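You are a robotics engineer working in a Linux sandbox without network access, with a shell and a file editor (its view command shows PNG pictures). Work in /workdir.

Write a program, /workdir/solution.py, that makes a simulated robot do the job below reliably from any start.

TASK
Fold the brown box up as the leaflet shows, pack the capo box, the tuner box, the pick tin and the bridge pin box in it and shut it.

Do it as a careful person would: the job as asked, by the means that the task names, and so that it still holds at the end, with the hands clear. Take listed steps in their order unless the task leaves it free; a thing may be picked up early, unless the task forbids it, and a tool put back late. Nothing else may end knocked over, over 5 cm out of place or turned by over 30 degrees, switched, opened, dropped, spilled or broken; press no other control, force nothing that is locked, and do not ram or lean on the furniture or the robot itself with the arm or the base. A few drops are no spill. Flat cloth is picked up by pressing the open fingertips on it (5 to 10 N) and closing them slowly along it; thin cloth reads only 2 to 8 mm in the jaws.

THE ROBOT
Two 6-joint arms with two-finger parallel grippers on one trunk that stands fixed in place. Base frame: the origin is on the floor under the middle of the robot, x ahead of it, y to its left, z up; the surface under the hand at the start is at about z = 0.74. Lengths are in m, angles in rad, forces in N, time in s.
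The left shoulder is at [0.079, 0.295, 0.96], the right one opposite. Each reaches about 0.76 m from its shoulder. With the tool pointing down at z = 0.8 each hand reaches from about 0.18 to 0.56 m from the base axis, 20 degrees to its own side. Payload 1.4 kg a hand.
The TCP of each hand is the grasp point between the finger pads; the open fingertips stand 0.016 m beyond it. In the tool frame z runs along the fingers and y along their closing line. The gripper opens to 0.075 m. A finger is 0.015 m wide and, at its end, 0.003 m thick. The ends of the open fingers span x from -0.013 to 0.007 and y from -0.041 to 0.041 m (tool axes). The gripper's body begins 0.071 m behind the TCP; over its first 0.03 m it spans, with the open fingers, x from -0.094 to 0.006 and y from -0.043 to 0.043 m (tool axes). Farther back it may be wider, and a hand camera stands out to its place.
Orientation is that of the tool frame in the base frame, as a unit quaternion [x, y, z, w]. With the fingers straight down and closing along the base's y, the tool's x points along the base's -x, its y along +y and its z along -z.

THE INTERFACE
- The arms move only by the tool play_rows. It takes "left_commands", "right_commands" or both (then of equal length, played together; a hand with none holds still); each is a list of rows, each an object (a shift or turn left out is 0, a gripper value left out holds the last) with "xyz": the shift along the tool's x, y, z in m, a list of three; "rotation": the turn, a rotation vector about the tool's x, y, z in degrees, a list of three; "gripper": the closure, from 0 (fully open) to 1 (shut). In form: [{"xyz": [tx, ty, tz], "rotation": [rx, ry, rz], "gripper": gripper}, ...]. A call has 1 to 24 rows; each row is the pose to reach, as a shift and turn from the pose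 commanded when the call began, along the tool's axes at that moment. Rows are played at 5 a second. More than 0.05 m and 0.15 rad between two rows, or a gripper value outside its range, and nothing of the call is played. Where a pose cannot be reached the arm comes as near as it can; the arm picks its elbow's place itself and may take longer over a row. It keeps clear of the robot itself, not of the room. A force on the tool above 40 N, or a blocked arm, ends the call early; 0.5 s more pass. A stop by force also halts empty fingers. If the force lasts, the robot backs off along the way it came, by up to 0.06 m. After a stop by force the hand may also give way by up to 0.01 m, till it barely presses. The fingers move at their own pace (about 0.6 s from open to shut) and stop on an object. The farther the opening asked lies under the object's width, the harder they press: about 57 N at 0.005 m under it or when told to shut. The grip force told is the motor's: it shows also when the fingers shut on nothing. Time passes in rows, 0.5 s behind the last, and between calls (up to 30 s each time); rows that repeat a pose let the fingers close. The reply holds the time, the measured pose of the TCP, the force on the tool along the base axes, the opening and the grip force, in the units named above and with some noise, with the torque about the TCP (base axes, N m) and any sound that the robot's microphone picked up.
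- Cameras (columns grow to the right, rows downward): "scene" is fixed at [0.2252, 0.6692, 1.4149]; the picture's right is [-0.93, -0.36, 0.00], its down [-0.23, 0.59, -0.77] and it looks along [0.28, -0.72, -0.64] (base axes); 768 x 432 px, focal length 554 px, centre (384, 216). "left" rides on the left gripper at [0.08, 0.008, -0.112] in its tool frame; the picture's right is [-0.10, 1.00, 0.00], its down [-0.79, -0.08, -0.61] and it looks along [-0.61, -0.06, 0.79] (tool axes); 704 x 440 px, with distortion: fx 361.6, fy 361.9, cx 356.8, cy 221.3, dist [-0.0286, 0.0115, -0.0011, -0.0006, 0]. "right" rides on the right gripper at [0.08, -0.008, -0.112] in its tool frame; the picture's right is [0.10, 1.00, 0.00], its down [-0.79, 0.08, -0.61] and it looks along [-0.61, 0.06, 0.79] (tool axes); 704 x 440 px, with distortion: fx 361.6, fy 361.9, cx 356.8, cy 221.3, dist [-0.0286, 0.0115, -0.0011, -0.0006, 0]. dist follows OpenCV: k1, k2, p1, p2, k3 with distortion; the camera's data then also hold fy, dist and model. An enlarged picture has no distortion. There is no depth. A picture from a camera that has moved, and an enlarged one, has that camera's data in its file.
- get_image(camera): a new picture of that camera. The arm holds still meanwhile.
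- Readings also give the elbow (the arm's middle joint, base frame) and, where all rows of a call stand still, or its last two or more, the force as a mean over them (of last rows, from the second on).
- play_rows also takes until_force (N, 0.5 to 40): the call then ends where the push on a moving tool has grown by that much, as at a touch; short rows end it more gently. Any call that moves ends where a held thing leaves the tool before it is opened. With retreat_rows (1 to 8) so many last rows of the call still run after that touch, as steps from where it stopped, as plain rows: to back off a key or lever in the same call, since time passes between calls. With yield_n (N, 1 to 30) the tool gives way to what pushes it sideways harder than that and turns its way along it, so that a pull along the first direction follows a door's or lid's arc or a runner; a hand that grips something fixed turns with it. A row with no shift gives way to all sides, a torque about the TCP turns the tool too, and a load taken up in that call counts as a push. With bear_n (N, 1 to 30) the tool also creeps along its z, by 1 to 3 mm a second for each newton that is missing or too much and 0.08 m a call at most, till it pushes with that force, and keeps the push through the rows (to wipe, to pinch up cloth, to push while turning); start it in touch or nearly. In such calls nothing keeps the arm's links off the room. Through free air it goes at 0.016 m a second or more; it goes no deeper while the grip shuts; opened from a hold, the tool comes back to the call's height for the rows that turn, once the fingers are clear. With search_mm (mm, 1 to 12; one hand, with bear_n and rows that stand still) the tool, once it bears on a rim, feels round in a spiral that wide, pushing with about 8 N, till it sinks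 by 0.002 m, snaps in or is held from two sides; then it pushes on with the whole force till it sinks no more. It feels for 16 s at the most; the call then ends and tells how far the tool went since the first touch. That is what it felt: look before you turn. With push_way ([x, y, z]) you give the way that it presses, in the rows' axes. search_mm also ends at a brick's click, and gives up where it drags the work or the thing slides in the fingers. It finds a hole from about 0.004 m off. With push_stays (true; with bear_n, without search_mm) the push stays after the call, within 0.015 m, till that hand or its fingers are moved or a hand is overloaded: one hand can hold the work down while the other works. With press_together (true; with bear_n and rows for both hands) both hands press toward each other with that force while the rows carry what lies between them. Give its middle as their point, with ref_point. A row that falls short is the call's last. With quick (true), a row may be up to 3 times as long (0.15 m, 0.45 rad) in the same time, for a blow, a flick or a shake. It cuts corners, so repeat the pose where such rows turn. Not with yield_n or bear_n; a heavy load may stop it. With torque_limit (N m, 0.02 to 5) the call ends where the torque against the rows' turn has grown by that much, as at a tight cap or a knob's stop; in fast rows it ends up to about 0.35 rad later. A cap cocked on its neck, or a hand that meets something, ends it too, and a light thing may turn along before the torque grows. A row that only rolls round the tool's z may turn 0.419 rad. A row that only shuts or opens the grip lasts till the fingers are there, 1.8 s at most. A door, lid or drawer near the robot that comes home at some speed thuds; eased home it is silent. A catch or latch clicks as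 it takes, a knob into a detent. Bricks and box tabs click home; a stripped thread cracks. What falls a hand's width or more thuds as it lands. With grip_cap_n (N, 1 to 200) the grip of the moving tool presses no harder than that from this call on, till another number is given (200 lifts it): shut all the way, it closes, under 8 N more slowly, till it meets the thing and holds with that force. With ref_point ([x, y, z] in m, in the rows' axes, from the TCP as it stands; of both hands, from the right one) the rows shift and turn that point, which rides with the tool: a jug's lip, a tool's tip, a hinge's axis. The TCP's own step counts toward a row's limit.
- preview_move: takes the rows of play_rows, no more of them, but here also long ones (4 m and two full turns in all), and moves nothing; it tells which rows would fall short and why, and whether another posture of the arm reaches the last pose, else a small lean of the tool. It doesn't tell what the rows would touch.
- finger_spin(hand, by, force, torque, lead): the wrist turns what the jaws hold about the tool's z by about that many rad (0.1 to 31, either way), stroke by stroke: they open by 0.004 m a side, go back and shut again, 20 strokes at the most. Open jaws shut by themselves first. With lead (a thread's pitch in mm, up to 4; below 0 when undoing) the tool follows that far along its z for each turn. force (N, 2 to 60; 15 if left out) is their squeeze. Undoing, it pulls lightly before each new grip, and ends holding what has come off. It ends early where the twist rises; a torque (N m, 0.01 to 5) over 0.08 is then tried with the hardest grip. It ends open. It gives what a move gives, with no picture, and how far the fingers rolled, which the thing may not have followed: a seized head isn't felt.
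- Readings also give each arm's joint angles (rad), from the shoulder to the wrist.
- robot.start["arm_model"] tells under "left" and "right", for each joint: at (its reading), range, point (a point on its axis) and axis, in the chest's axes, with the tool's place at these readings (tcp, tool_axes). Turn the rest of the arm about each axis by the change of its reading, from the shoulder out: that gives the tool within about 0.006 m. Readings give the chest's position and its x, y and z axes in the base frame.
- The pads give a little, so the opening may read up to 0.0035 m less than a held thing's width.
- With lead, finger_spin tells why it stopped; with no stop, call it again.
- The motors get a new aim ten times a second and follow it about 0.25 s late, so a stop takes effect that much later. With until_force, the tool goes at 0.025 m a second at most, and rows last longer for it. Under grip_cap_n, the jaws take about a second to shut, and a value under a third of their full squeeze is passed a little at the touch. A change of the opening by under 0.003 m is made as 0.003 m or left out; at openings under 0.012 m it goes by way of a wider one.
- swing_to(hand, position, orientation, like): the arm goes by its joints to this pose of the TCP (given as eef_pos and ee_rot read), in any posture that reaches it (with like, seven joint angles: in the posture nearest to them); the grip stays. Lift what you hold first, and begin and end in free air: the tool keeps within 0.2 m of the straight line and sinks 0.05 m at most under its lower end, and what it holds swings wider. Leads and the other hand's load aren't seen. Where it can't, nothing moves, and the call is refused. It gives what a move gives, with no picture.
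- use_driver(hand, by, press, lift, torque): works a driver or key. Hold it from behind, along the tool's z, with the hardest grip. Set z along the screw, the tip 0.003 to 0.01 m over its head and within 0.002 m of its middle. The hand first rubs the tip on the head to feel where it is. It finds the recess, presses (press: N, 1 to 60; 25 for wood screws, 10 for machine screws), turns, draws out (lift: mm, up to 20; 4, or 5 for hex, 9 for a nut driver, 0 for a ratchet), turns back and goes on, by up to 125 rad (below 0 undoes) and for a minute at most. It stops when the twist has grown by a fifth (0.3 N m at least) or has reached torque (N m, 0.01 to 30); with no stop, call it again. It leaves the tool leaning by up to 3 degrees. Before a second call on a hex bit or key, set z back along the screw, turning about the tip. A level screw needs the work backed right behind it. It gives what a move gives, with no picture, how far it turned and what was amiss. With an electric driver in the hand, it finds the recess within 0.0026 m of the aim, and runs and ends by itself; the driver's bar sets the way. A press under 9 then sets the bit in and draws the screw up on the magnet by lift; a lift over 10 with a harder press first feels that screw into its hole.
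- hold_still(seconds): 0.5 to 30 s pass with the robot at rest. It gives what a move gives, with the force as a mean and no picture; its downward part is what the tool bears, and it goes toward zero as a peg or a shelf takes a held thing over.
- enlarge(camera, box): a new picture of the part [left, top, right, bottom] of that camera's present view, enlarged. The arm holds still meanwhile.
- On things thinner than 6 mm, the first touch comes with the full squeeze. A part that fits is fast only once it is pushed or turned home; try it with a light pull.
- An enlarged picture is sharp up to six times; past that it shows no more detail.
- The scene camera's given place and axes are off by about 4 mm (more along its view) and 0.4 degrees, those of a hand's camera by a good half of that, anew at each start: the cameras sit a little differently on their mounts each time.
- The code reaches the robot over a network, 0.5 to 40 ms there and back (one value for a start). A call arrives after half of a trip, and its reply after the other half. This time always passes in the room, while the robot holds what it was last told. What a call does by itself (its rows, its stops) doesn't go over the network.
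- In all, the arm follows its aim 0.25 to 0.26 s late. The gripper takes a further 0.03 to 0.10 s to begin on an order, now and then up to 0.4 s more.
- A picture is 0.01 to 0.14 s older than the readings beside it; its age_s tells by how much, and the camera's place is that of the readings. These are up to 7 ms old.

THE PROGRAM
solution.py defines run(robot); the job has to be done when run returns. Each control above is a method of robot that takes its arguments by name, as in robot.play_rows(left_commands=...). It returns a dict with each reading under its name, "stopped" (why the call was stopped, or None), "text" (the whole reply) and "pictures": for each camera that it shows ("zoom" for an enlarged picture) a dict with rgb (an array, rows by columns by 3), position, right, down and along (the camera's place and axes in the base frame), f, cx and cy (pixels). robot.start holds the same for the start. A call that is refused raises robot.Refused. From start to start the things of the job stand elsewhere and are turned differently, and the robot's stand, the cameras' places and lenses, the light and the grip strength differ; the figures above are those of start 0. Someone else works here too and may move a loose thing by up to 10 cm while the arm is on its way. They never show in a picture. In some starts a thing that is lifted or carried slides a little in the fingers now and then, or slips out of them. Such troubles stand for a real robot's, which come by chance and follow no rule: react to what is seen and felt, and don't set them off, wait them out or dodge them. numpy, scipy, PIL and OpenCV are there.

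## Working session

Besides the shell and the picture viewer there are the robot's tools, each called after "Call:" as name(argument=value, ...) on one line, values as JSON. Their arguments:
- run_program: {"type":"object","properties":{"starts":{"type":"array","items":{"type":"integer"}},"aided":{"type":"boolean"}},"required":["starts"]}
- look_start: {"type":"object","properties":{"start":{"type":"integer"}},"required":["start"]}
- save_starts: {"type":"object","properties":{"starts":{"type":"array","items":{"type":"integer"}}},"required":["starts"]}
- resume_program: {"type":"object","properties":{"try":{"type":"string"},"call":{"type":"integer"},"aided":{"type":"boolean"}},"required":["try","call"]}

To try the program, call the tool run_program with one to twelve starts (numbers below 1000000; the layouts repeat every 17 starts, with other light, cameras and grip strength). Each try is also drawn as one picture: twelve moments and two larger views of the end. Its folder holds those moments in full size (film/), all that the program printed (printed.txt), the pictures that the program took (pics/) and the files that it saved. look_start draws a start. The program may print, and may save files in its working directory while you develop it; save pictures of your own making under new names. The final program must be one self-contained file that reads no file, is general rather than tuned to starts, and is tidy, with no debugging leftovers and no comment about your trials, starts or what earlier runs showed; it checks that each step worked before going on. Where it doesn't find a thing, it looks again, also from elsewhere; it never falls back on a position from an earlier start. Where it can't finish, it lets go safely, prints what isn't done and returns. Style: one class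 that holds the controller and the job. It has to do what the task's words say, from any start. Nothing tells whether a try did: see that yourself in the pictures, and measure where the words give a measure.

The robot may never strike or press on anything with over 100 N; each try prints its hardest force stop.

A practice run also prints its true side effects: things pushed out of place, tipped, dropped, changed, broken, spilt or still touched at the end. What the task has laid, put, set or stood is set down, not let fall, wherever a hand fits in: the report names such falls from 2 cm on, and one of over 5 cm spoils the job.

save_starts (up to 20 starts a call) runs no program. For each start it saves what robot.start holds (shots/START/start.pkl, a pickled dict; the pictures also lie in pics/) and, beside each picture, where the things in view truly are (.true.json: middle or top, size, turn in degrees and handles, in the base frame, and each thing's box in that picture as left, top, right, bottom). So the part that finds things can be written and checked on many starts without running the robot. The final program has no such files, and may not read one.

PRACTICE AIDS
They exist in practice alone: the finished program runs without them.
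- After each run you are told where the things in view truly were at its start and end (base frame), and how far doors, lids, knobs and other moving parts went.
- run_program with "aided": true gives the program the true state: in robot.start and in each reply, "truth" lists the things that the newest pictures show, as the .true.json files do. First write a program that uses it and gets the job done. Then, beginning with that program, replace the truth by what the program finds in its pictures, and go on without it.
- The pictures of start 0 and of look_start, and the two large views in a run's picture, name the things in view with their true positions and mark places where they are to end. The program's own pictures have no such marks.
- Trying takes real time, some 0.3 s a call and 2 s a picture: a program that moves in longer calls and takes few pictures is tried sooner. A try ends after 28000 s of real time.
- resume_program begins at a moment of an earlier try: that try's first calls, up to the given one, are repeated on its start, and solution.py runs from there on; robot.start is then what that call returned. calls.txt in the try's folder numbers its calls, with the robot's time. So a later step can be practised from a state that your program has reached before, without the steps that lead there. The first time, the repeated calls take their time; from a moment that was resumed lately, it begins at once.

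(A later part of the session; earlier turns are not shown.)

```bash
cd /workdir; ls; ls src tools runs; wc -l src/*.py; cat src/base.py src/model.py
```

```text
__pycache__
pics
runs
shots
solution.py
src
start0
tmp
tools
runs:
002_start1
003_start0
004_start0
005_start0
006_start0
007_start0
008_start0
009_start0
010_start0
011_start0
012_start0
013_start0
014_start0
015_start0
016_start0
017_start0
018_start0
019_start0
020_start0
021_start0
022_start0
022_start11
022_start3
023_start0
024_start0
025_start0
026_start0
027_start0
028_start0
029_start0
030_start0
031_start0
032_start0
033_start0
034_start0
035_start0
036_start0

src:
base.py
dev0.py
dev1.py
dev2.py
exp1.py
exp10.py
exp11.py
exp12.py
exp13.py
exp14.py
exp15.py
exp16.py
exp17.py
exp18.py
exp19.py
exp2.py
exp20.py
exp21.py
exp22.py
exp3.py
exp4.py
exp5.py
exp6.py
exp7.py
exp8.py
exp9.py
model.py
ops.py

tools:
cal0.py
calfit.py
calfit2.py
clearfit.py
dry.py
dryall.py
flatfit.py
grip.py
lagfit.py
leaf.py
lib.py
mk.sh
mont.py
top.py
   75 src/base.py
   55 src/dev0.py
  181 src/dev1.py
  227 src/dev2.py
   39 src/exp1.py
   64 src/exp10.py
   39 src/exp11.py
   41 src/exp12.py
   26 src/exp13.py
   17 src/exp14.py
   24 src/exp15.py
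   24 src/exp16.py
   12 src/exp17.py
   24 src/exp18.py
   19 src/exp19.py
   33 src/exp2.py
   12 src/exp20.py
   24 src/exp21.py
    7 src/exp22.py
   31 src/exp3.py
   41 src/exp4.py
   41 src/exp5.py
   30 src/exp6.py
   32 src/exp7.py
   39 src/exp8.py
   45 src/exp9.py
   84 src/model.py
  122 src/ops.py
 1408 total
import numpy as np
import cv2
from scipy.spatial.transform import Rotation

SIDE = {"left": 1, "right": -1}
DOWN = np.diag([-1.0, 1.0, -1.0])
LIMITS = np.array([[-2.583, 3.019], [-1.536, 2.059], [0.035, 3.054], [-1.536, 1.536], [0.035, 3.107], [-2.059, 2.059]])


def rot(axis, deg):
    return Rotation.from_rotvec(np.radians(deg) * np.eye(3)["xyz".index(axis)]).as_matrix()


def pose(p=(0, 0, 0), r=np.eye(3)):
    t = np.eye(4)
    t[:3, :3], t[:3, 3] = r, p
    return t


def inv(t):
    return pose(-t[:3, :3].T @ t[:3, 3], t[:3, :3].T)


def carry(t, pts):
    return np.asarray(pts, float) @ t[:3, :3].T + t[:3, 3]


def rotvec(r):
    return Rotation.from_matrix(r).as_rotvec()


def unit(v):
    v = np.asarray(v, float)
    return v / np.linalg.norm(v)


def blend(a, b, s):
    r = a[:3, :3] @ Rotation.from_rotvec(s * rotvec(a[:3, :3].T @ b[:3, :3])).as_matrix()
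    return pose(a[:3, 3] + s * (b[:3, 3] - a[:3, 3]), r)


def aim(z, x):
    """Tool axes with the fingers along z and the camera's side as near to x as can be."""
    z = unit(z)
    y = unit(np.cross(z, x))
    return np.column_stack([np.cross(y, z), y, z])


def links(hand, q):
    """Frames of the arm's links (upper arm, forearm, wrist, hand, tool) for its six joint angles."""
    s, d = SIDE[hand], np.degrees(q)
    upper = pose((0.06, 0.3 * s, 0.96), rot("z", -s * d[0])) @ pose((0.02, 0, 0), rot("y", d[1]))
    fore = upper @ pose((0, 0, 0.264), rot("y", d[2] - 90))
    wrist = fore @ pose((0.245, 0, 0.06), rot("y", d[3] - 90))
    palm = wrist @ pose((0, 0, -0.074), rot("x", s * (d[4] - 90)))
    tool = palm @ pose(r=rot("z", s * d[5])) @ pose((-0.044, 0, -0.1663), DOWN)
    return upper, fore, wrist, palm, tool


def joints_for(hand, t):
    """Joint angles for a tool pose and the least margin (rad) to a limit; below 0 it is out of reach."""
    s = SIDE[hand]
    w = carry(t, (-0.044, 0, -0.1663)) - (0.06, 0.3 * s, 0.96)
    az = np.arctan2(w[1], w[0])
    m = rot("z", -np.degrees(az)) @ t[:3, :3] @ DOWN
    pitch, yaw, roll = np.arctan2(m[0, 2], m[2, 2]), -np.arcsin(np.clip(m[1, 2], -1, 1)), np.arctan2(m[1, 0], m[1, 1])
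    x, z = np.hypot(w[0], w[1]) - 0.02 + 0.074 * np.sin(pitch), w[2] + 0.074 * np.cos(pitch)
    a, b, d = 0.264, np.hypot(0.245, 0.06), np.hypot(x, z)
    c = (d * d - a * a - b * b) / (2 * a * b)
    bend = np.arccos(np.clip(c, -1, 1))
    shoulder = np.arctan2(x, z) - np.arctan2(b * np.sin(bend), a + b * np.cos(bend))
    elbow = bend + np.arctan2(0.06, 0.245)
    q = np.array([-s * az, shoulder, elbow, pitch + np.pi - shoulder - elbow, np.pi / 2 + s * yaw, s * roll])
    margin = min((q - LIMITS[:, 0]).min(), (LIMITS[:, 1] - q).min(), 5 * (a + b - 0.012 - d))
    return q, margin

# The blank in mm: u runs from the front to the lid, v to the left; hinges lie at mid thickness.
HALF = 1.4
MIRROR = np.diag([1.0, -1.0, 1.0, 1.0])
PANELS = {  # name: parent, point on the hinge, hinge axis, outline (left half, or the left one of a pair)
    "floor": (None, None, None, [(-69.1, 0), (-69.1, 86.5), (69, 86.5), (69, 0)]),
    "front": ("floor", (-69.1, 0), (0, 1), [(-69.1, 0), (-69.1, 86.6), (-114.1, 86.6), (-114.1, 0)]),
    "top": ("front", (-114.1, 0), (0, 1), [(-114.1, 0), (-114.1, 82.6), (-120.9, 82.6), (-120.9, 0)]),
    "inner": ("top", (-120.9, 0), (0, 1), [(-120.9, 0), (-120.9, 82.6), (-162.3, 79.7), (-162.3, 64.5), (-165.2, 63), (-165.2, 31), (-162.3, 29), (-162.3, 0)]),
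    "back": ("floor", (69, 0), (0, -1), [(69, 0), (69, 85.2), (114, 85.2), (114, 0)]),
    "lid": ("back", (114, 0), (0, -1), [(114, 0), (114, 81.8), (240, 81.8), (240, 0)]),
    "tuck": ("lid", (240, 0), (0, -1), [(240, 0), (240, 76.1), (276, 63.8), (276, 0)]),
    "side": ("floor", (0, 86.5), (1, 0), [(-65.7, 86.5), (-65.7, 130), (65.7, 130), (65.7, 86.5)]),
    "fear": ("side", (-65.7, 0), (0, 1), [(-65.7, 88.7), (-123.3, 88.7), (-123.3, 118.2), (-103.5, 128.1), (-65.7, 128.1)]),
    "bear": ("side", (65.7, 0), (0, -1), [(65.7, 88.7), (117.1, 88.7), (117.1, 118.2), (97.3, 128.1), (65.7, 128.1)]),
    "wing": ("lid", (0, 81.8), (1, 0), [(119.7, 81.8), (121.4, 87.5), (126, 94.1), (134.3, 101.9), (145.7, 109.7), (159.2, 116.9), (219.2, 116.9), (233, 81.8)]),
}
FINGER = np.array([(15, -5, 2.5), (-12, -29, 6), (-33, -52, 14), (-44, -72, 20), (-52, -94, 24), (-62, -94, 24)])  # z, far edge, thickness


def hinge(point, axis, deg):
    p = np.array([*point, HALF]) / 1000
    r = Rotation.from_rotvec(np.radians(deg) * np.array([*axis, 0.0])).as_matrix()
    return pose(p - r @ p, r)


def folded(name, angles):
    """Carries the flat blank's points of a (left) panel to their place at these fold angles."""
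    parent, point, axis, _ = PANELS[name]
    return np.eye(4) if parent is None else folded(parent, angles) @ hinge(point, axis, angles.get(name, 0))


def outline(name):
    pts = np.array(PANELS[name][3], float)
    return np.vstack([pts[1:-1], pts[-2:0:-1] * (1, -1)]) if pts[0, 1] == 0 else pts


def finger_points(gap):
    """Points on the edges of both fingers, in the tool frame."""
    z = np.r_[np.arange(15, -33, -1.0), np.arange(-33, -63, -3.0)]
    far, thick = (np.interp(-z, -FINGER[:, 0], FINGER[:, k]) for k in (1, 2))
    return np.vstack([np.column_stack([x + 0 * z, s * (gap * 500 + t), z]) for s in (1, -1) for x in (6, far, (6 + far) / 2) for t in (0 * z, thick)]) / 1000


def inside(poly, pts):
    from_, to = poly, np.roll(poly, -1, 0)
    x, y = pts[:, :1], pts[:, 1:2]
    crosses = ((from_[:, 1] > y) != (to[:, 1] > y)) & (x < from_[:, 0] + (y - from_[:, 1]) * (to[:, 0] - from_[:, 0]) / (to[:, 1] - from_[:, 1] + 1e-12))
    return crosses.sum(1) % 2 == 1


def against(name, angles, spot, r, gap=0.0, finger=0, clear=0.0, face=-1):
    """Tool pose with a fingertip over the spot (flat mm) of a panel and the finger just touching its outer (-1) or inner (1) face."""
    f = folded(name, angles)
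    local = f[:3, :3].T @ r
    tip = np.array([0.0005, finger * (gap / 2 + 0.001), 0.015])
    pts = finger_points(gap)
    pts = ((pts[pts[:, 1] * finger >= 0] - tip) @ local.T) * 1000 + (*spot, 0)
    near = pts[inside(outline(name), pts)]
    lift = HALF + face * (HALF + clear - (face * near[:, 2]).min() if len(near) else HALF + clear)
    return f @ pose(np.array([*spot, lift]) / 1000 - local @ tip, local)


# Capsules round the arm: link, two ends (mm), radius, and whether it rides on a finger.
SHELL = [(4, (3, 1, 12), (0, 12, -52), 8, 1), (4, (-3, 1, 12), (-88, 12, -52), 8, 1), (4, (2, 12, -62), (-90, 12, -62), 14, 1),
         (4, (-44, -22, -80), (-44, 22, -80), 26, 0), (4, (-44, 0, -95), (-44, 0, -170), 32, 0), (4, (-44, 0, -123), (80, 0, -121), 9, 0),
         (4, (86, 0, -119), (88, 0, -122), 22, 0), (2, (-8, 0, 0), (9, 0, -60), 46, 0), (2, (6, 0, -50), (68, 0, -77), 37, 0), (1, (0, 0, 60), (250, 0, 62), 42, 0)]


def shell(hand, q, gap):
    frames = links(hand, q)
    parts = [(carry(frames[k], (np.array([a, b]) + (0, rides * gap * 500, 0)) * (1, s, 1) / 1000), r / 1000) for k, a, b, r, rides in SHELL for s in (1, -1)[:1 + rides]]
    return np.array([p[0] for p in parts]), np.array([p[1] for p in parts])


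def apart(one, two):
    """Least distance between two sets of capsules."""
    (a, ra), (b, rb) = one, two
    u, v, w = (a[:, 1] - a[:, 0])[:, None], (b[:, 1] - b[:, 0])[None], a[:, None, 0] - b[None, :, 0]
    uu, uv, vv, uw, vw = ((x * y).sum(-1) for x, y in ((u, u), (u, v), (v, v), (u, w), (v, w)))
    s = np.clip((uv * vw - vv * uw) / (uu * vv - uv * uv + 1e-14), 0, 1)
    t = np.clip((uv * s + vw) / vv, 0, 1)
    s = np.clip((uv * t - uw) / uu, 0, 1)
    return (np.linalg.norm(w + s[..., None] * u - t[..., None] * v, axis=-1) - ra[:, None] - rb).min()
```

```bash
cd /workdir; cat src/dev2.py src/ops.py; cat src/exp20.py src/exp21.py src/exp22.py
```

```text
STICK = np.radians([[0.26, 0.33, 0.75, 0.57, 0.55, 0.62], [0, 0.09, 0, 0.3, 0.9, 0]])
SAG = np.radians([[0.05, 0.15, -0.08, -0.1, 0.05, 0.05], [0, -0.03, 0, 0, -0.4, 0]])
LASH = np.radians([-0.17, -0.06, -0.02, -0.05, -0.04, -0.03])
FLEX = np.radians([0, 0.1, 0.05, 0.5, 0.4, 0])
GAIN = np.array([80, 80, 80, 10, 10, 10.0])
TIP = np.array([0.0005, 0, 0.015])
CAL0 = {'left': [[0.01275, -0.02509, 0.00631, 0.02494, 0.02654, -0.01897], [-5e-05, -0.00113, 0.00199, 0.00314, -0.00107, -0.00063], [0.00971, -0.0019, -0.00374, 0.0, -0.0, -0.0]], 'right': [[0.00687, -0.02951, 0.00623, -0.00826, 0.03288, -0.04183], [0.00081, -0.00036, -0.00152, 0.00329, -0.00371, -0.00402], [0.00022, 0.00516, -0.00303, -0.0, -0.0, 0.0]]}


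def axes(hand, q):
    """Points on the six joint axes and their directions."""
    s = SIDE[hand]
    upper, fore, wrist, palm, tool = links(hand, q)
    points = np.array([(0.06, 0.3 * s, 0.96), upper[:3, 3], fore[:3, 3], wrist[:3, 3], palm[:3, 3], palm[:3, 3]])
    return points, np.array([(0, 0, -s), upper[:3, 1], upper[:3, 1], upper[:3, 1], s * palm[:3, 0], s * palm[:3, 2]])


def jacobian(hand, q, point):
    points, dirs = axes(hand, q)
    return np.cross(dirs, point - points).T


def weight(hand, q):
    """Torque of the arm's own weight about each joint."""
    torque = np.zeros(6)
    parts = ((1.47, (0, 0, 0.13)), (0.98, (0.12, 0, 0.05)), (0.47, (0.03, 0, -0.05)), (0.4, (0, 0, 0)), (0.7, (-0.04, 0, -0.09)))
    points, dirs = axes(hand, q)
    for i, (frame, (mass, middle)) in enumerate(zip(links(hand, q), parts)):
        torque[:i + 2] -= 9.81 * mass * np.cross(dirs, carry(frame, middle) - points)[:i + 2, 2]
    return torque


def within(hand, q):
    """The tool pose at these joint angles, cut to what the arm can take."""
    return links(hand, np.clip(q, LIMITS[:, 0] + (0.01, 0.01, 0.55, 0.01, 0.05, 0.01), LIMITS[:, 1] - 0.01))[-1]


def off_plate(t, gap):
    """How far the hand stays from the zone round the robot's base plate."""
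    body = [(x, y, z) for x in (-0.094, 0.006) for y in (-0.043, 0.043) for z in (-0.071, -0.1)] + [(x, y, -0.12 + z) for x in (0.066, 0.11) for y in (-0.02, 0.02) for z in (-0.02, 0.02)]
    p = carry(t, np.vstack([finger_points(gap)[::3], body]))
    return np.maximum(p[:, 0] - 0.166, p[:, 2] - 0.875).min()


class Arms:
    def __init__(self, robot):
        self.robot = robot
        self.last = robot.start
        self.cal = {h: np.array(CAL0[h]) for h in SIDE}
        self.cmd = {h: links(h, self.q(h))[-1] for h in SIDE}
        self.goal = {h: self.true(h) for h in SIDE}
        self.push = {h: np.zeros(3) for h in SIDE}
        self.gap = {h: self.last[h + "_finger_gap"] for h in SIDE}
        self.log = []

    def q(self, hand):
        return np.delete(np.array(self.last[hand + "_joint angles"]), 2)

    def lag(self, hand):
        return joints_for(hand, self.cmd[hand])[0] - self.q(hand)

    def true(self, hand):
        q, c, lag = self.q(hand), self.cal[hand], self.lag(hand)
        return pose(c[2, :3]) @ links(hand, q + c[0] + FLEX * weight(hand, q) + LASH * np.tanh(lag / 0.003))[-1]

    def motor(self, hand, t):
        c = self.cal[hand]
        q, margin = joints_for(hand, pose(-c[2, :3]) @ t)
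        return q - c[0] - FLEX * weight(hand, q), margin

    def swing(self, hand, t):
        q, m = self.motor(hand, t)
        if m < 0: print("swing out of reach", hand, q.round(2), m)
        c = links(hand, q)[-1]
        self.last = self.robot.swing_to(hand=hand, position=c[:3, 3].tolist(), orientation=Rotation.from_matrix(c[:3, :3]).as_quat().tolist(), like=np.insert(q, 2, 0).tolist())
        self.cmd[hand], self.goal[hand], self.push[hand] = c, t.copy(), np.zeros(3)

    def play(self, rows, gaps=None, **options):
        gaps, k = gaps or {}, 0
        while k < len(next(iter(rows.values()))):
            steps = [inv(r[k - 1] if k else self.cmd[h]) @ r[k] for h, r in rows.items()]
            if max(max(np.linalg.norm(d[:3, 3]) / 0.048, np.linalg.norm(rotvec(d[:3, :3])) / 0.147) for d in steps) < 1:
                k += 1
                continue
            for h, r in rows.items():
                r.insert(k, blend(r[k - 1] if k else self.cmd[h], r[k], 0.5))
            for g in gaps.values():
                g.insert(k, g[max(k - 1, 0)])
        for i in range(0, len(next(iter(rows.values()))), 24):
            call = {}
            for h in rows:
                ds = [inv(self.cmd[h]) @ t for t in rows[h][i:i + 24]]
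                call[h + "_commands"] = [{"xyz": d[:3, 3].tolist(), "rotation": np.degrees(rotvec(d[:3, :3])).tolist()} for d in ds]
                if gaps and h in gaps:
                    for row, g in zip(call[h + "_commands"], gaps[h][i:i + 24]):
                        row["gripper"] = float(np.clip(1 - g / 0.075, 0, 1))
                self.cmd[h] = rows[h][i:i + 24][-1]
            self.last = self.robot.play_rows(**call, **options)
            if "short by" in self.last["text"]: raise SystemExit(print("  SHORT", [l for l in self.last["text"].split("\n") if "short" in l]))
            if self.last["stopped"]:
                print("  stopped:", self.last["stopped"])
                for h in rows:
                    self.cmd[h] = links(h, self.q(h))[-1]
                    self.goal[h] = self.true(h)
                return False
        return True

    def move(self, step=0.015, turn=0.09, rest=0, **paths):
        """Each path is a list of way points: a pose, or a dict with pose, push (N) and gap (m)."""
        states = {}
        for h, path in paths.items():
            states[h] = [dict(pose=self.goal[h], push=np.resize(np.r_[self.push[h], 0, 0, 0], 6), gap=self.gap[h])]
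            for w in path if isinstance(path, list) else [path]:
                states[h].append({**states[h][-1], **(w if isinstance(w, dict) else {"pose": w})})
                states[h][-1]["push"] = np.r_[states[h][-1]["push"], 0, 0, 0][:6]
        legs = max(len(p) for p in states.values())
        states = {h: p + [p[-1]] * (legs - len(p)) for h, p in states.items()}
        fine = {h: [] for h in states}
        for i in range(legs - 1):
            n = 1
            for p in states.values():
                d = inv(p[i]["pose"]) @ p[i + 1]["pose"]
                n = max(n, np.linalg.norm(d[:3, 3]) / step, np.linalg.norm(rotvec(d[:3, :3])) / turn, np.linalg.norm(np.subtract(p[i]["push"], p[i + 1]["push"])) / 2, abs(p[i]["gap"] - p[i + 1]["gap"]) / 0.025)
            n = int(np.ceil(n - 1e-6))
            for h, p in states.items():
                for s in np.arange(1, n + 1) / n:
                    fine[h].append((blend(p[i]["pose"], p[i + 1]["pose"], s), (1 - s) * np.array(p[i]["push"]) + s * np.array(p[i + 1]["push"]), (1 - s) * p[i]["gap"] + s * p[i + 1]["gap"]))
        rows, gaps = {}, {}
        for h, way in fine.items():
            rows[h], before, lead, worst = [], self.q(h), np.zeros(6), 1
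            for t, push, gap in way:
                q, margin = self.motor(h, t)
                worst = min(worst, margin)
                d = q - before
                lead = np.where(abs(d) > 0.0015, np.sign(d), 0.5 * lead)
                before = np.where(abs(d) > 0.0015, q, before)
                bend = (jacobian(h, q, carry(t, TIP)).T @ push[:3] + axes(h, q)[1] @ push[3:]) / GAIN
                load = weight(h, q)
                stick, held = STICK[0] + STICK[1] * abs(load), q + bend + SAG[0] + SAG[1] * load
                rows[h].append(within(h, held + lead * (0.9 * stick - LASH)))
            if worst < 0: print("  !! out of reach", h, round(worst, 3))
            rows[h] += [within(h, held + 0.6 * lead * stick)] * rest
            if way[-1][2] != self.gap[h] or way[0][2] != self.gap[h]:
                gaps[h] = [w[2] for w in way] + [way[-1][2]] * rest
            self.goal[h], self.push[h], self.gap[h] = way[-1]
        n = len(next(iter(rows.values())))
        c = [apart(*[shell(h, joints_for(h, fine[h][min(k, len(fine[h]) - 1)][0] if h in rows else self.goal[h])[0], gaps[h][k] if h in gaps else self.gap[h]) for h in SIDE]) for k in range(n)]
        self.log.append((min(c), min(joints_for(h, w[0])[1] for h in fine for w in fine[h]), min(off_plate(t, max(w[2] for w in fine[h])) for h in rows for t in rows[h])))
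        if min(c) < 0.004: print("  !! arms close %.0f at row %d of %d" % (min(c) * 1000, np.argmin(c) + 1, n))
        return self.play(rows, gaps)

    def settle(self, *hands, tol=0.0008):
        for i in range(4):
            off = [h for h in hands if np.linalg.norm(carry(self.true(h), TIP) - carry(self.goal[h], TIP)) > tol]
            if not off: break
            self.move(**{h: {} for h in off}, rest=0)
        return i

    def tell(self, hand, label=""):
        t = inv(self.B) @ self.true(hand)
        e = carry(t, TIP) - carry(inv(self.B) @ self.goal[hand], TIP)
        print("%s %s tip %s err %s lag %s F %s" % (label, hand[0], (carry(t, TIP) * 1000).round(1), (e * 1000).round(1), np.degrees(self.lag(hand)).round(1), self.last[hand + "_force"]))

    def state(self, label=""):
        out = []
        for t in self.last.get("truth", []):
            if t["name"] == "brown box":
                out.append("box %s %s tilt %s" % (t["centre"], t["yaw"], t["tilt"]))
            elif "now" in t:
                if abs(t["now"]) > 1: out.append("%s=%d" % ("".join(w[0] for w in t["name"].split()[2:]), round(t["now"])))
        print(label, "t=%.0f" % self.last["time"], " ".join(out[:1] + sorted(out[1:])))

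    def at(self, p, r, tip=TIP):
        """Tool pose with the fingertip at p (mm) and the axes r, in the box frame."""
        return self.B @ pose(np.array(p) / 1000 - r @ tip, r)

    def sync(self):
        """Box frame from the truth (aided runs)."""
        T = {t["name"]: t for t in self.last["truth"]}
        b = T["brown box"]
        self.B = pose((*b["centre"][:2], 0.74), rot("z", b["yaw"] + 90))

    def P(self, s, t):
        """A pose of the box frame, mirrored for s = -1, in the base frame."""
        return self.B @ (t if s > 0 else MIRROR @ t @ MIRROR)

    def F(self, s, f):
        return (np.reshape(np.array(f) * (1, s, 1, s, 1, s)[:len(f)], (-1, 3)) @ self.B[:3, :3].T).ravel()

    def zoom(self, p=(0, 0, 20), w=300):
        c = self.robot.start["pictures"]["scene"] if "scene" in self.robot.start["pictures"] else SCENE0
        d = carry(self.B, np.array(p) / 1000) - c["position"]; z = d @ c["along"]
        x, y = c["cx"] + c["f"] * (d @ c["right"]) / z, c["cy"] + c["f"] * (d @ c["down"]) / z
        x, y = np.clip(x, w / 2, 768 - w / 2), np.clip(y, w * .28, 432 - w * .28)
        self.last = {**self.last, **self.robot.enlarge(camera="scene", box=[int(x - w / 2), int(y - w * .28), int(x + w / 2), int(y + w * .28)])}

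SCENE0 = {"position": np.array([0.2252, 0.6692, 1.4149]), "right": np.array([-0.9328, -0.3603, 0.0]), "down": np.array([-0.2297, 0.5947, -0.7705]), "along": np.array([0.2776, -0.7187, -0.6375]), "f": 553.6, "cx": 384.0, "cy": 216.0}


def save(a, name):
    if "dry" in a.last: return
    import pickle
    pickle.dump({k: v for k, v in vars(a).items() if k not in ("robot", "last")}, open("state_%s.pkl" % name, "wb"))
    print("saved", name, "at t=%.1f" % a.last["time"])


def load(a, path):
    import pickle
    vars(a).update(pickle.load(open("/workdir/runs/" + path, "rb")))


def angle(a, name):
    return ([t["now"] for t in a.last["truth"] if t["name"].endswith(name)] + [np.nan])[0]



def at(p, r, tip=TIP):
    return pose(np.array(p) / 1000 - r @ np.array(tip), r)


def lean(side=0, front=0, spin=0):
    """Tool axes for the left hand: its body leans to its own side and to the front of the box; spin 90 turns the camera to its own side."""
    return rot("y", -front) @ rot("x", -side) @ rot("z", -spin) @ DOWN


HAND = {1: "left", -1: "right"}

EDGE = np.array([0.006, 0, 0.015])


def seesaw(a, s=1, top=45, u=-20):
    me, other = HAND[s], HAND[-s]
    hold = lambda z: a.P(-s, at((u, 102, z), lean(33, 0, 90), EDGE))
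    pad = EDGE + (0, 0.0375, 0)
    def arc(ang, N=4.5, out=0, up=0):
        c, n, T = np.cos(np.radians(ang)), np.sin(np.radians(ang)), min(ang / 20, 1) * 1.8
        N = N and N + 4.5 * min(ang / 15, 1)
        return dict(pose=a.P(s, at((u, -86.5 + (216.5 + out) * c, (216.5 + out) * n + up), lean(6 - 0.25 * ang, 3 + 0.4 * ang), pad)), push=a.F(s, (0, -N * c - T * n, -N * n + T * c)) * (N > 0))
    a.swing(other, hold(60))
    a.swing(me, arc(0, 0, 8, 50)["pose"])
    a.move(**{other: hold(15), me: arc(0, 0, 7, 15)}, rest=1)
    a.move(**{other: [hold(3), dict(push=(0, 0, -22))], me: [arc(0, 0, 4), dict(push=(0, 0, -4))]}, step=0.006)
    a.move(**{me: dict(pose=arc(0)["pose"], push=a.F(s, (0, -4.5, -4)))}, step=0.002, rest=1)
    a.move(**{me: [arc(x) for x in (0.5, 2, 5, 9, *range(13, top + 1, 4))]})
    a.state("seesaw top"); a.tell(me)
    a.move(**{me: [arc(x) for x in (top - 6, top - 12, top - 18, top - 24)]})
    a.state("seesaw back")
    a.move(**{me: [arc(top - 26, 0), arc(top - 26, 0, 25)]})
    a.state("seesaw")


def hold_floor(a, s, z, u=0, v=10):
    return dict(pose=a.P(s, at((u, v, z + 1), lean(31, 10, 0))), gap=0)



def normal(name, angles):
    return folded(name, angles)[:3, 2]


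def side_up(a, s, tops, first=False):
    me, other = HAND[s], HAND[-s]
    def on(x, F=0):
        R, g = lean(np.interp(x, (15, 90, 140, 160), (52, 35, 30, 22)), 12), np.interp(x, (30, 70), (0.024, 0.013))
        t = against("side", {"side": x}, (0, 118), R, g, 1)
        t[2, 3] += max(0, 0.006 - carry(t, TIP + (0, g / 2, 0))[2])
        return dict(pose=a.P(s, t), push=a.F(s, F * normal("side", {"side": x})), gap=g)
    R, tip = lean(52, 12), TIP + (0, 0.013, 0)
    if first:
        a.move(**{me: [dict(pose=a.P(s, at((0, 150, 50), R, tip)), gap=0.024), a.P(s, at((0, 140, 12), R, tip)), a.P(s, at((0, 116, 10), R, tip))]}, turn=0.14)
        a.move(**{other: [dict(push=(0, 0, 0)), pose((0, 0, 0.05)) @ a.goal[other], hold_floor(a, -s, 55, v=22), hold_floor(a, -s, 3, v=22), dict(push=(0, 0, -20))]})
        a.state("held"); a.sync()
    else:
        a.move(**{other: [hold_floor(a, -s, 70, v=22), hold_floor(a, -s, 12, v=22)], me: [dict(pose=a.P(s, at((0, 150, 70), R, tip)), gap=0.024), a.P(s, at((0, 138, 12), R, tip))]}, turn=0.14, step=0.025)
        a.move(**{other: [hold_floor(a, -s, 3, v=22), dict(push=(0, 0, -20))], me: [a.P(s, at((0, 135, 5), R, tip)), a.P(s, at((0, 120, 5), R, tip))]}, step=0.006)
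        a.state("under")
    a.move(**{me: [on(x, 5) for x in range(34, 91, 8)] + [on(x, np.interp(x, (90, 130, 142), (5, 7, 11))) for x in np.linspace(98, 142, 5)]}, rest=1)
    a.state("top"); a.tell(me)
    for x, F in tops:
        a.move(**{me: [on(x, F)]}, rest=1); a.state("top %d" % x); a.tell(me)
    a.move(**{me: [on(x, max(0, x - 90) / 10) for x in (130, 115, 100, 88)] + [pose(a.F(s, (0, 0.015, 0.03))) @ on(85)["pose"]]})
    a.state("off")


def ear_on(a, s, name, x, F=0, side=77, clear=0.0, up=0):
    spin = np.interp(x, (0, 90, 150), (0, 50, 60) if name == "bear" else (105, 75, 60))
    ang = {"side": side, name: x}
    t = against(name, ang, (103 * (1 if name == "bear" else -1), 108), lean(*((22, 25) if name == "bear" else (25, 5)), spin), clear=clear)
    return dict(pose=pose((0, 0, up)) @ a.P(s, t), push=a.F(s, F * normal(name, ang)), gap=0)


def ears(a, s, side=85, top=125, x0=-35):
    me = HAND[s]
    e = lambda *p, **k: ear_on(a, s, *p, side=side, **k)
    for name in ("bear", "fear"):
        a.move(**{me: [e(name, x0, clear=10, up=0.045), e(name, x0, clear=8)]}, turn=0.14, step=0.03)
        a.move(**{me: [e(name, x, np.interp(x, (-30, 20, 60, 140), (0.5, 1.5, 1.2, 0.8))) for x in np.linspace(x0 + 15, top, 10)]}, turn=0.14, rest=1); a.state(name)
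        a.move(**{me: [e(name, x) for x in (100, 80, 60)] + [e(name, 55, up=0.045)]}, turn=0.14, step=0.03); a.state("  back")


def wall_grip(u, front, side=84, high=22):
    """Left tool pose that holds the side wall by its faces."""
    return folded("side", {"side": side}) @ at((u, 86.5 + high, HALF), rot("x", -90) @ lean(0, front))


def pitched(deg, slide=0):
    """The box turned about its front (deg > 0) or back crease."""
    p = np.array([-0.069 * np.sign(deg), 0, 0.0014])
    return pose(p + (slide, 0, 0), rot("y", -deg)) @ pose(-p)


def back_off(t, d):
    return t @ pose((0, 0, -d))


def panel_grip(f, t, i, v=30):
    """Left tool pose that holds the inner wall by its faces."""
    return folded("inner", {"front": f, "top": t, "inner": i}) @ at((-142, v, HALF), rot("y", -90) @ lean(18, 0, 90))


def crease_ends(a, s, place, side=76, top=45):
    me, other = HAND[s], HAND[-s]
    g = wall_grip(42, 33, side)
    way = lambda x: dict(pose=a.P(s, pitched(-x) @ g), push=a.F(s, min(x / 12, 1) * np.array((0, 0, -4, 0, 0.4, 0))))
    grip = pitched(-top) @ panel_grip(0, 0, 0)
    a.move(**{me: [dict(pose=a.P(s, back_off(g, 0.06)), gap=0.04), a.P(s, g)]}, turn=0.14, step=0.025)
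    a.move(**{me: [dict(gap=0)]}, rest=2); a.state("grip")
    a.move(**{me: [way(x) for x in np.linspace(0, top, 8)[1:]]}, rest=1); a.state("pitched"); a.tell(me)
    a.move(**{other: [dict(pose=a.P(-s, pose((0, 0.08, 0)) @ back_off(grip, 0.06)), gap=0.05), a.P(-s, back_off(grip, 0.05)), a.P(-s, grip)]}, turn=0.14, step=0.03)
    a.move(**{other: [dict(gap=0)]}, rest=2); a.state("panel"); print(a.last[other + "_finger_gap"])
    a.move(**{me: [dict(push=np.zeros(6)), dict(gap=0.03), {}, back_off(a.goal[me], 0.06), pose(a.F(s, (0, 0.06, 0))) @ back_off(a.goal[me], 0.08)]}, step=0.025); a.state("handed")
    start = a.goal[other]
    a.B = place
    low = lambda f, t, i, *push: dict(pose=a.P(-s, panel_grip(f, t, i)), push=a.F(-s, np.r_[push, np.zeros(6)][:6]))
    a.move(**{other: [low(0, 13, 32, 0, 0, -4, 0, 0.3)]}, step=0.012); a.state("lowered"); a.tell(other)
    a.move(**{other: [low(0, 14, x, 0, 0, -5, 0, 0.3) for x in (50, 70, 88)]}, rest=1); a.state("inner"); a.tell(other)
    a.move(**{me: [hold_floor(a, s, 90, u=20, v=70), hold_floor(a, s, 12, u=20, v=28), hold_floor(a, s, 3, u=20, v=28), dict(push=(0, 0, -18))]}, turn=0.14, step=0.025); a.state("held")
    a.move(**{other: [low(x, 10, 88 - x * 0.7, 5 * np.sin(np.radians(x)), 0, 5 * np.cos(np.radians(x))) for x in (5, 15, 30, 45, 60)]}, rest=1); a.state("front"); a.tell(other)
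    a.move(**{other: [low(45, 6, 48), low(30, 5, 45), dict(gap=0.04), {}, back_off(low(30, 5, 45)["pose"], 0.04)]}); a.state("free")


def chain(a, s, f, t, i, push=(0, 0), clear=0, v=22, back=0, squeeze=0):
    """The rear finger on the inner wall; the front finger is 'back' mm off the front wall, or shut."""
    ang, total = {"front": f, "top": t, "inner": i}, f + t + i
    front = np.interp(total, (80, 150, 190, 225, 260), (15, 22, 22, 14, 0))
    tip = carry(folded("inner", ang), (-0.150, 0, 0))
    gap = 0 if back is None else (tip[0] + 0.0705 + (tip[2] - 0.015) / np.tan(np.radians(f)) + back / 1000) / np.cos(np.radians(front))
    return dict(pose=a.P(s, against("inner", ang, (-150, v), lean(14, front, 90), gap, 1, clear)), push=a.F(s, (push[0], 0, -push[1])), gap=max(0, gap - squeeze))

def run(robot):
    np.set_printoptions(suppress=True, linewidth=150)
    a = Arms(robot)
    a.sync()
    seesaw(a)
    if not angle(a, "right side") > 4: return
    side_up(a, 1, [(150, 16), (156, 22)], first=True)
    a.move(left=[a.P(1, at((0, 100, 90), lean(30, 10, 40)))], right=[dict(push=(0, 0, 0)), hold_floor(a, -1, 80, v=100)], step=0.025)
    a.sync()
    side_up(a, -1, [(150, 16), (156, 22), (162, 27), (168, 30)])
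    save(a, "a")

def run(robot):
    np.set_printoptions(suppress=True, linewidth=150)
    a = Arms(robot)
    load(a, "035_start0/state_a.pkl"); a.sync()
    ears(a, -1, 90, x0=-45)
    a.move(left=[dict(push=(0, 0, 0)), hold_floor(a, 1, 70, v=50), hold_floor(a, 1, 80, v=120)], right=[{}, {}, hold_floor(a, -1, 80, v=30)], step=0.03, turn=0.14)
    a.move(right=[hold_floor(a, -1, 12, v=22), hold_floor(a, -1, 3, v=22), dict(push=(0, 0, -12))], step=0.025)
    ears(a, 1, 85, x0=-30)
    a.move(right=[dict(push=(0, 0, 0)), hold_floor(a, -1, 70, v=40), hold_floor(a, -1, 140, v=220)], step=0.03)
    crease_ends(a, 1, pose((0.43, 0.04, 0.74), rot("z", 3))); a.sync()
    save(a, "a")
    c = lambda *p, **k: chain(a, 1, *p, **k)
    off = lambda w, d: {**w, "pose": pose(a.F(1, d)) @ w["pose"]}
    R = lean(8, 9, 90)
    def arc(x, N, T):
        r = 94.5
        return dict(pose=a.P(1, at((-69.1 - r * np.cos(np.radians(x)), 15, r * np.sin(np.radians(x))), R, EDGE + (0, 0.0025, 0))), push=a.F(1, (N, 0, T)), gap=0)
    a.move(left=[off(arc(0, 0, 0), (-0.008, 0.03, 0.1)), off(arc(0, 0, 0), (-0.007, 0, 0.015))], right=[hold_floor(a, -1, 80, u=10, v=40), hold_floor(a, -1, 12, u=10, v=25)], step=0.03, turn=0.14)
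    a.move(left=[off(arc(0, 0, 0), (-0.005, 0, 0)), off(arc(0, 0, -3), (-0.005, 0, 0))], right=[hold_floor(a, -1, 3, u=10, v=25), dict(push=(0, 0, -20))], step=0.006); a.tell("left")
    a.move(left=[arc(0, 5, -3)], step=0.002, rest=1); a.state("touch"); a.tell("left")
    a.move(left=[arc(x, 5 + min(x, 6) / 2, min(x / 3, 2)) for x in (0.5, 2, 4, 7, 10, 14)]); a.state("14"); a.tell("left")
    a.move(left=[arc(x, 8 - (x - 14) / 8, 2) for x in (19, 25, 32, 40)]); a.state("40"); a.tell("left")
    save(a, "b")

def run(robot):
    np.set_printoptions(suppress=True, linewidth=150)
    a = Arms(robot)
    load(a, "029_start0/state_a.pkl"); a.sync()
    crease_ends(a, 1, a.B)
    save(a, "a")
```

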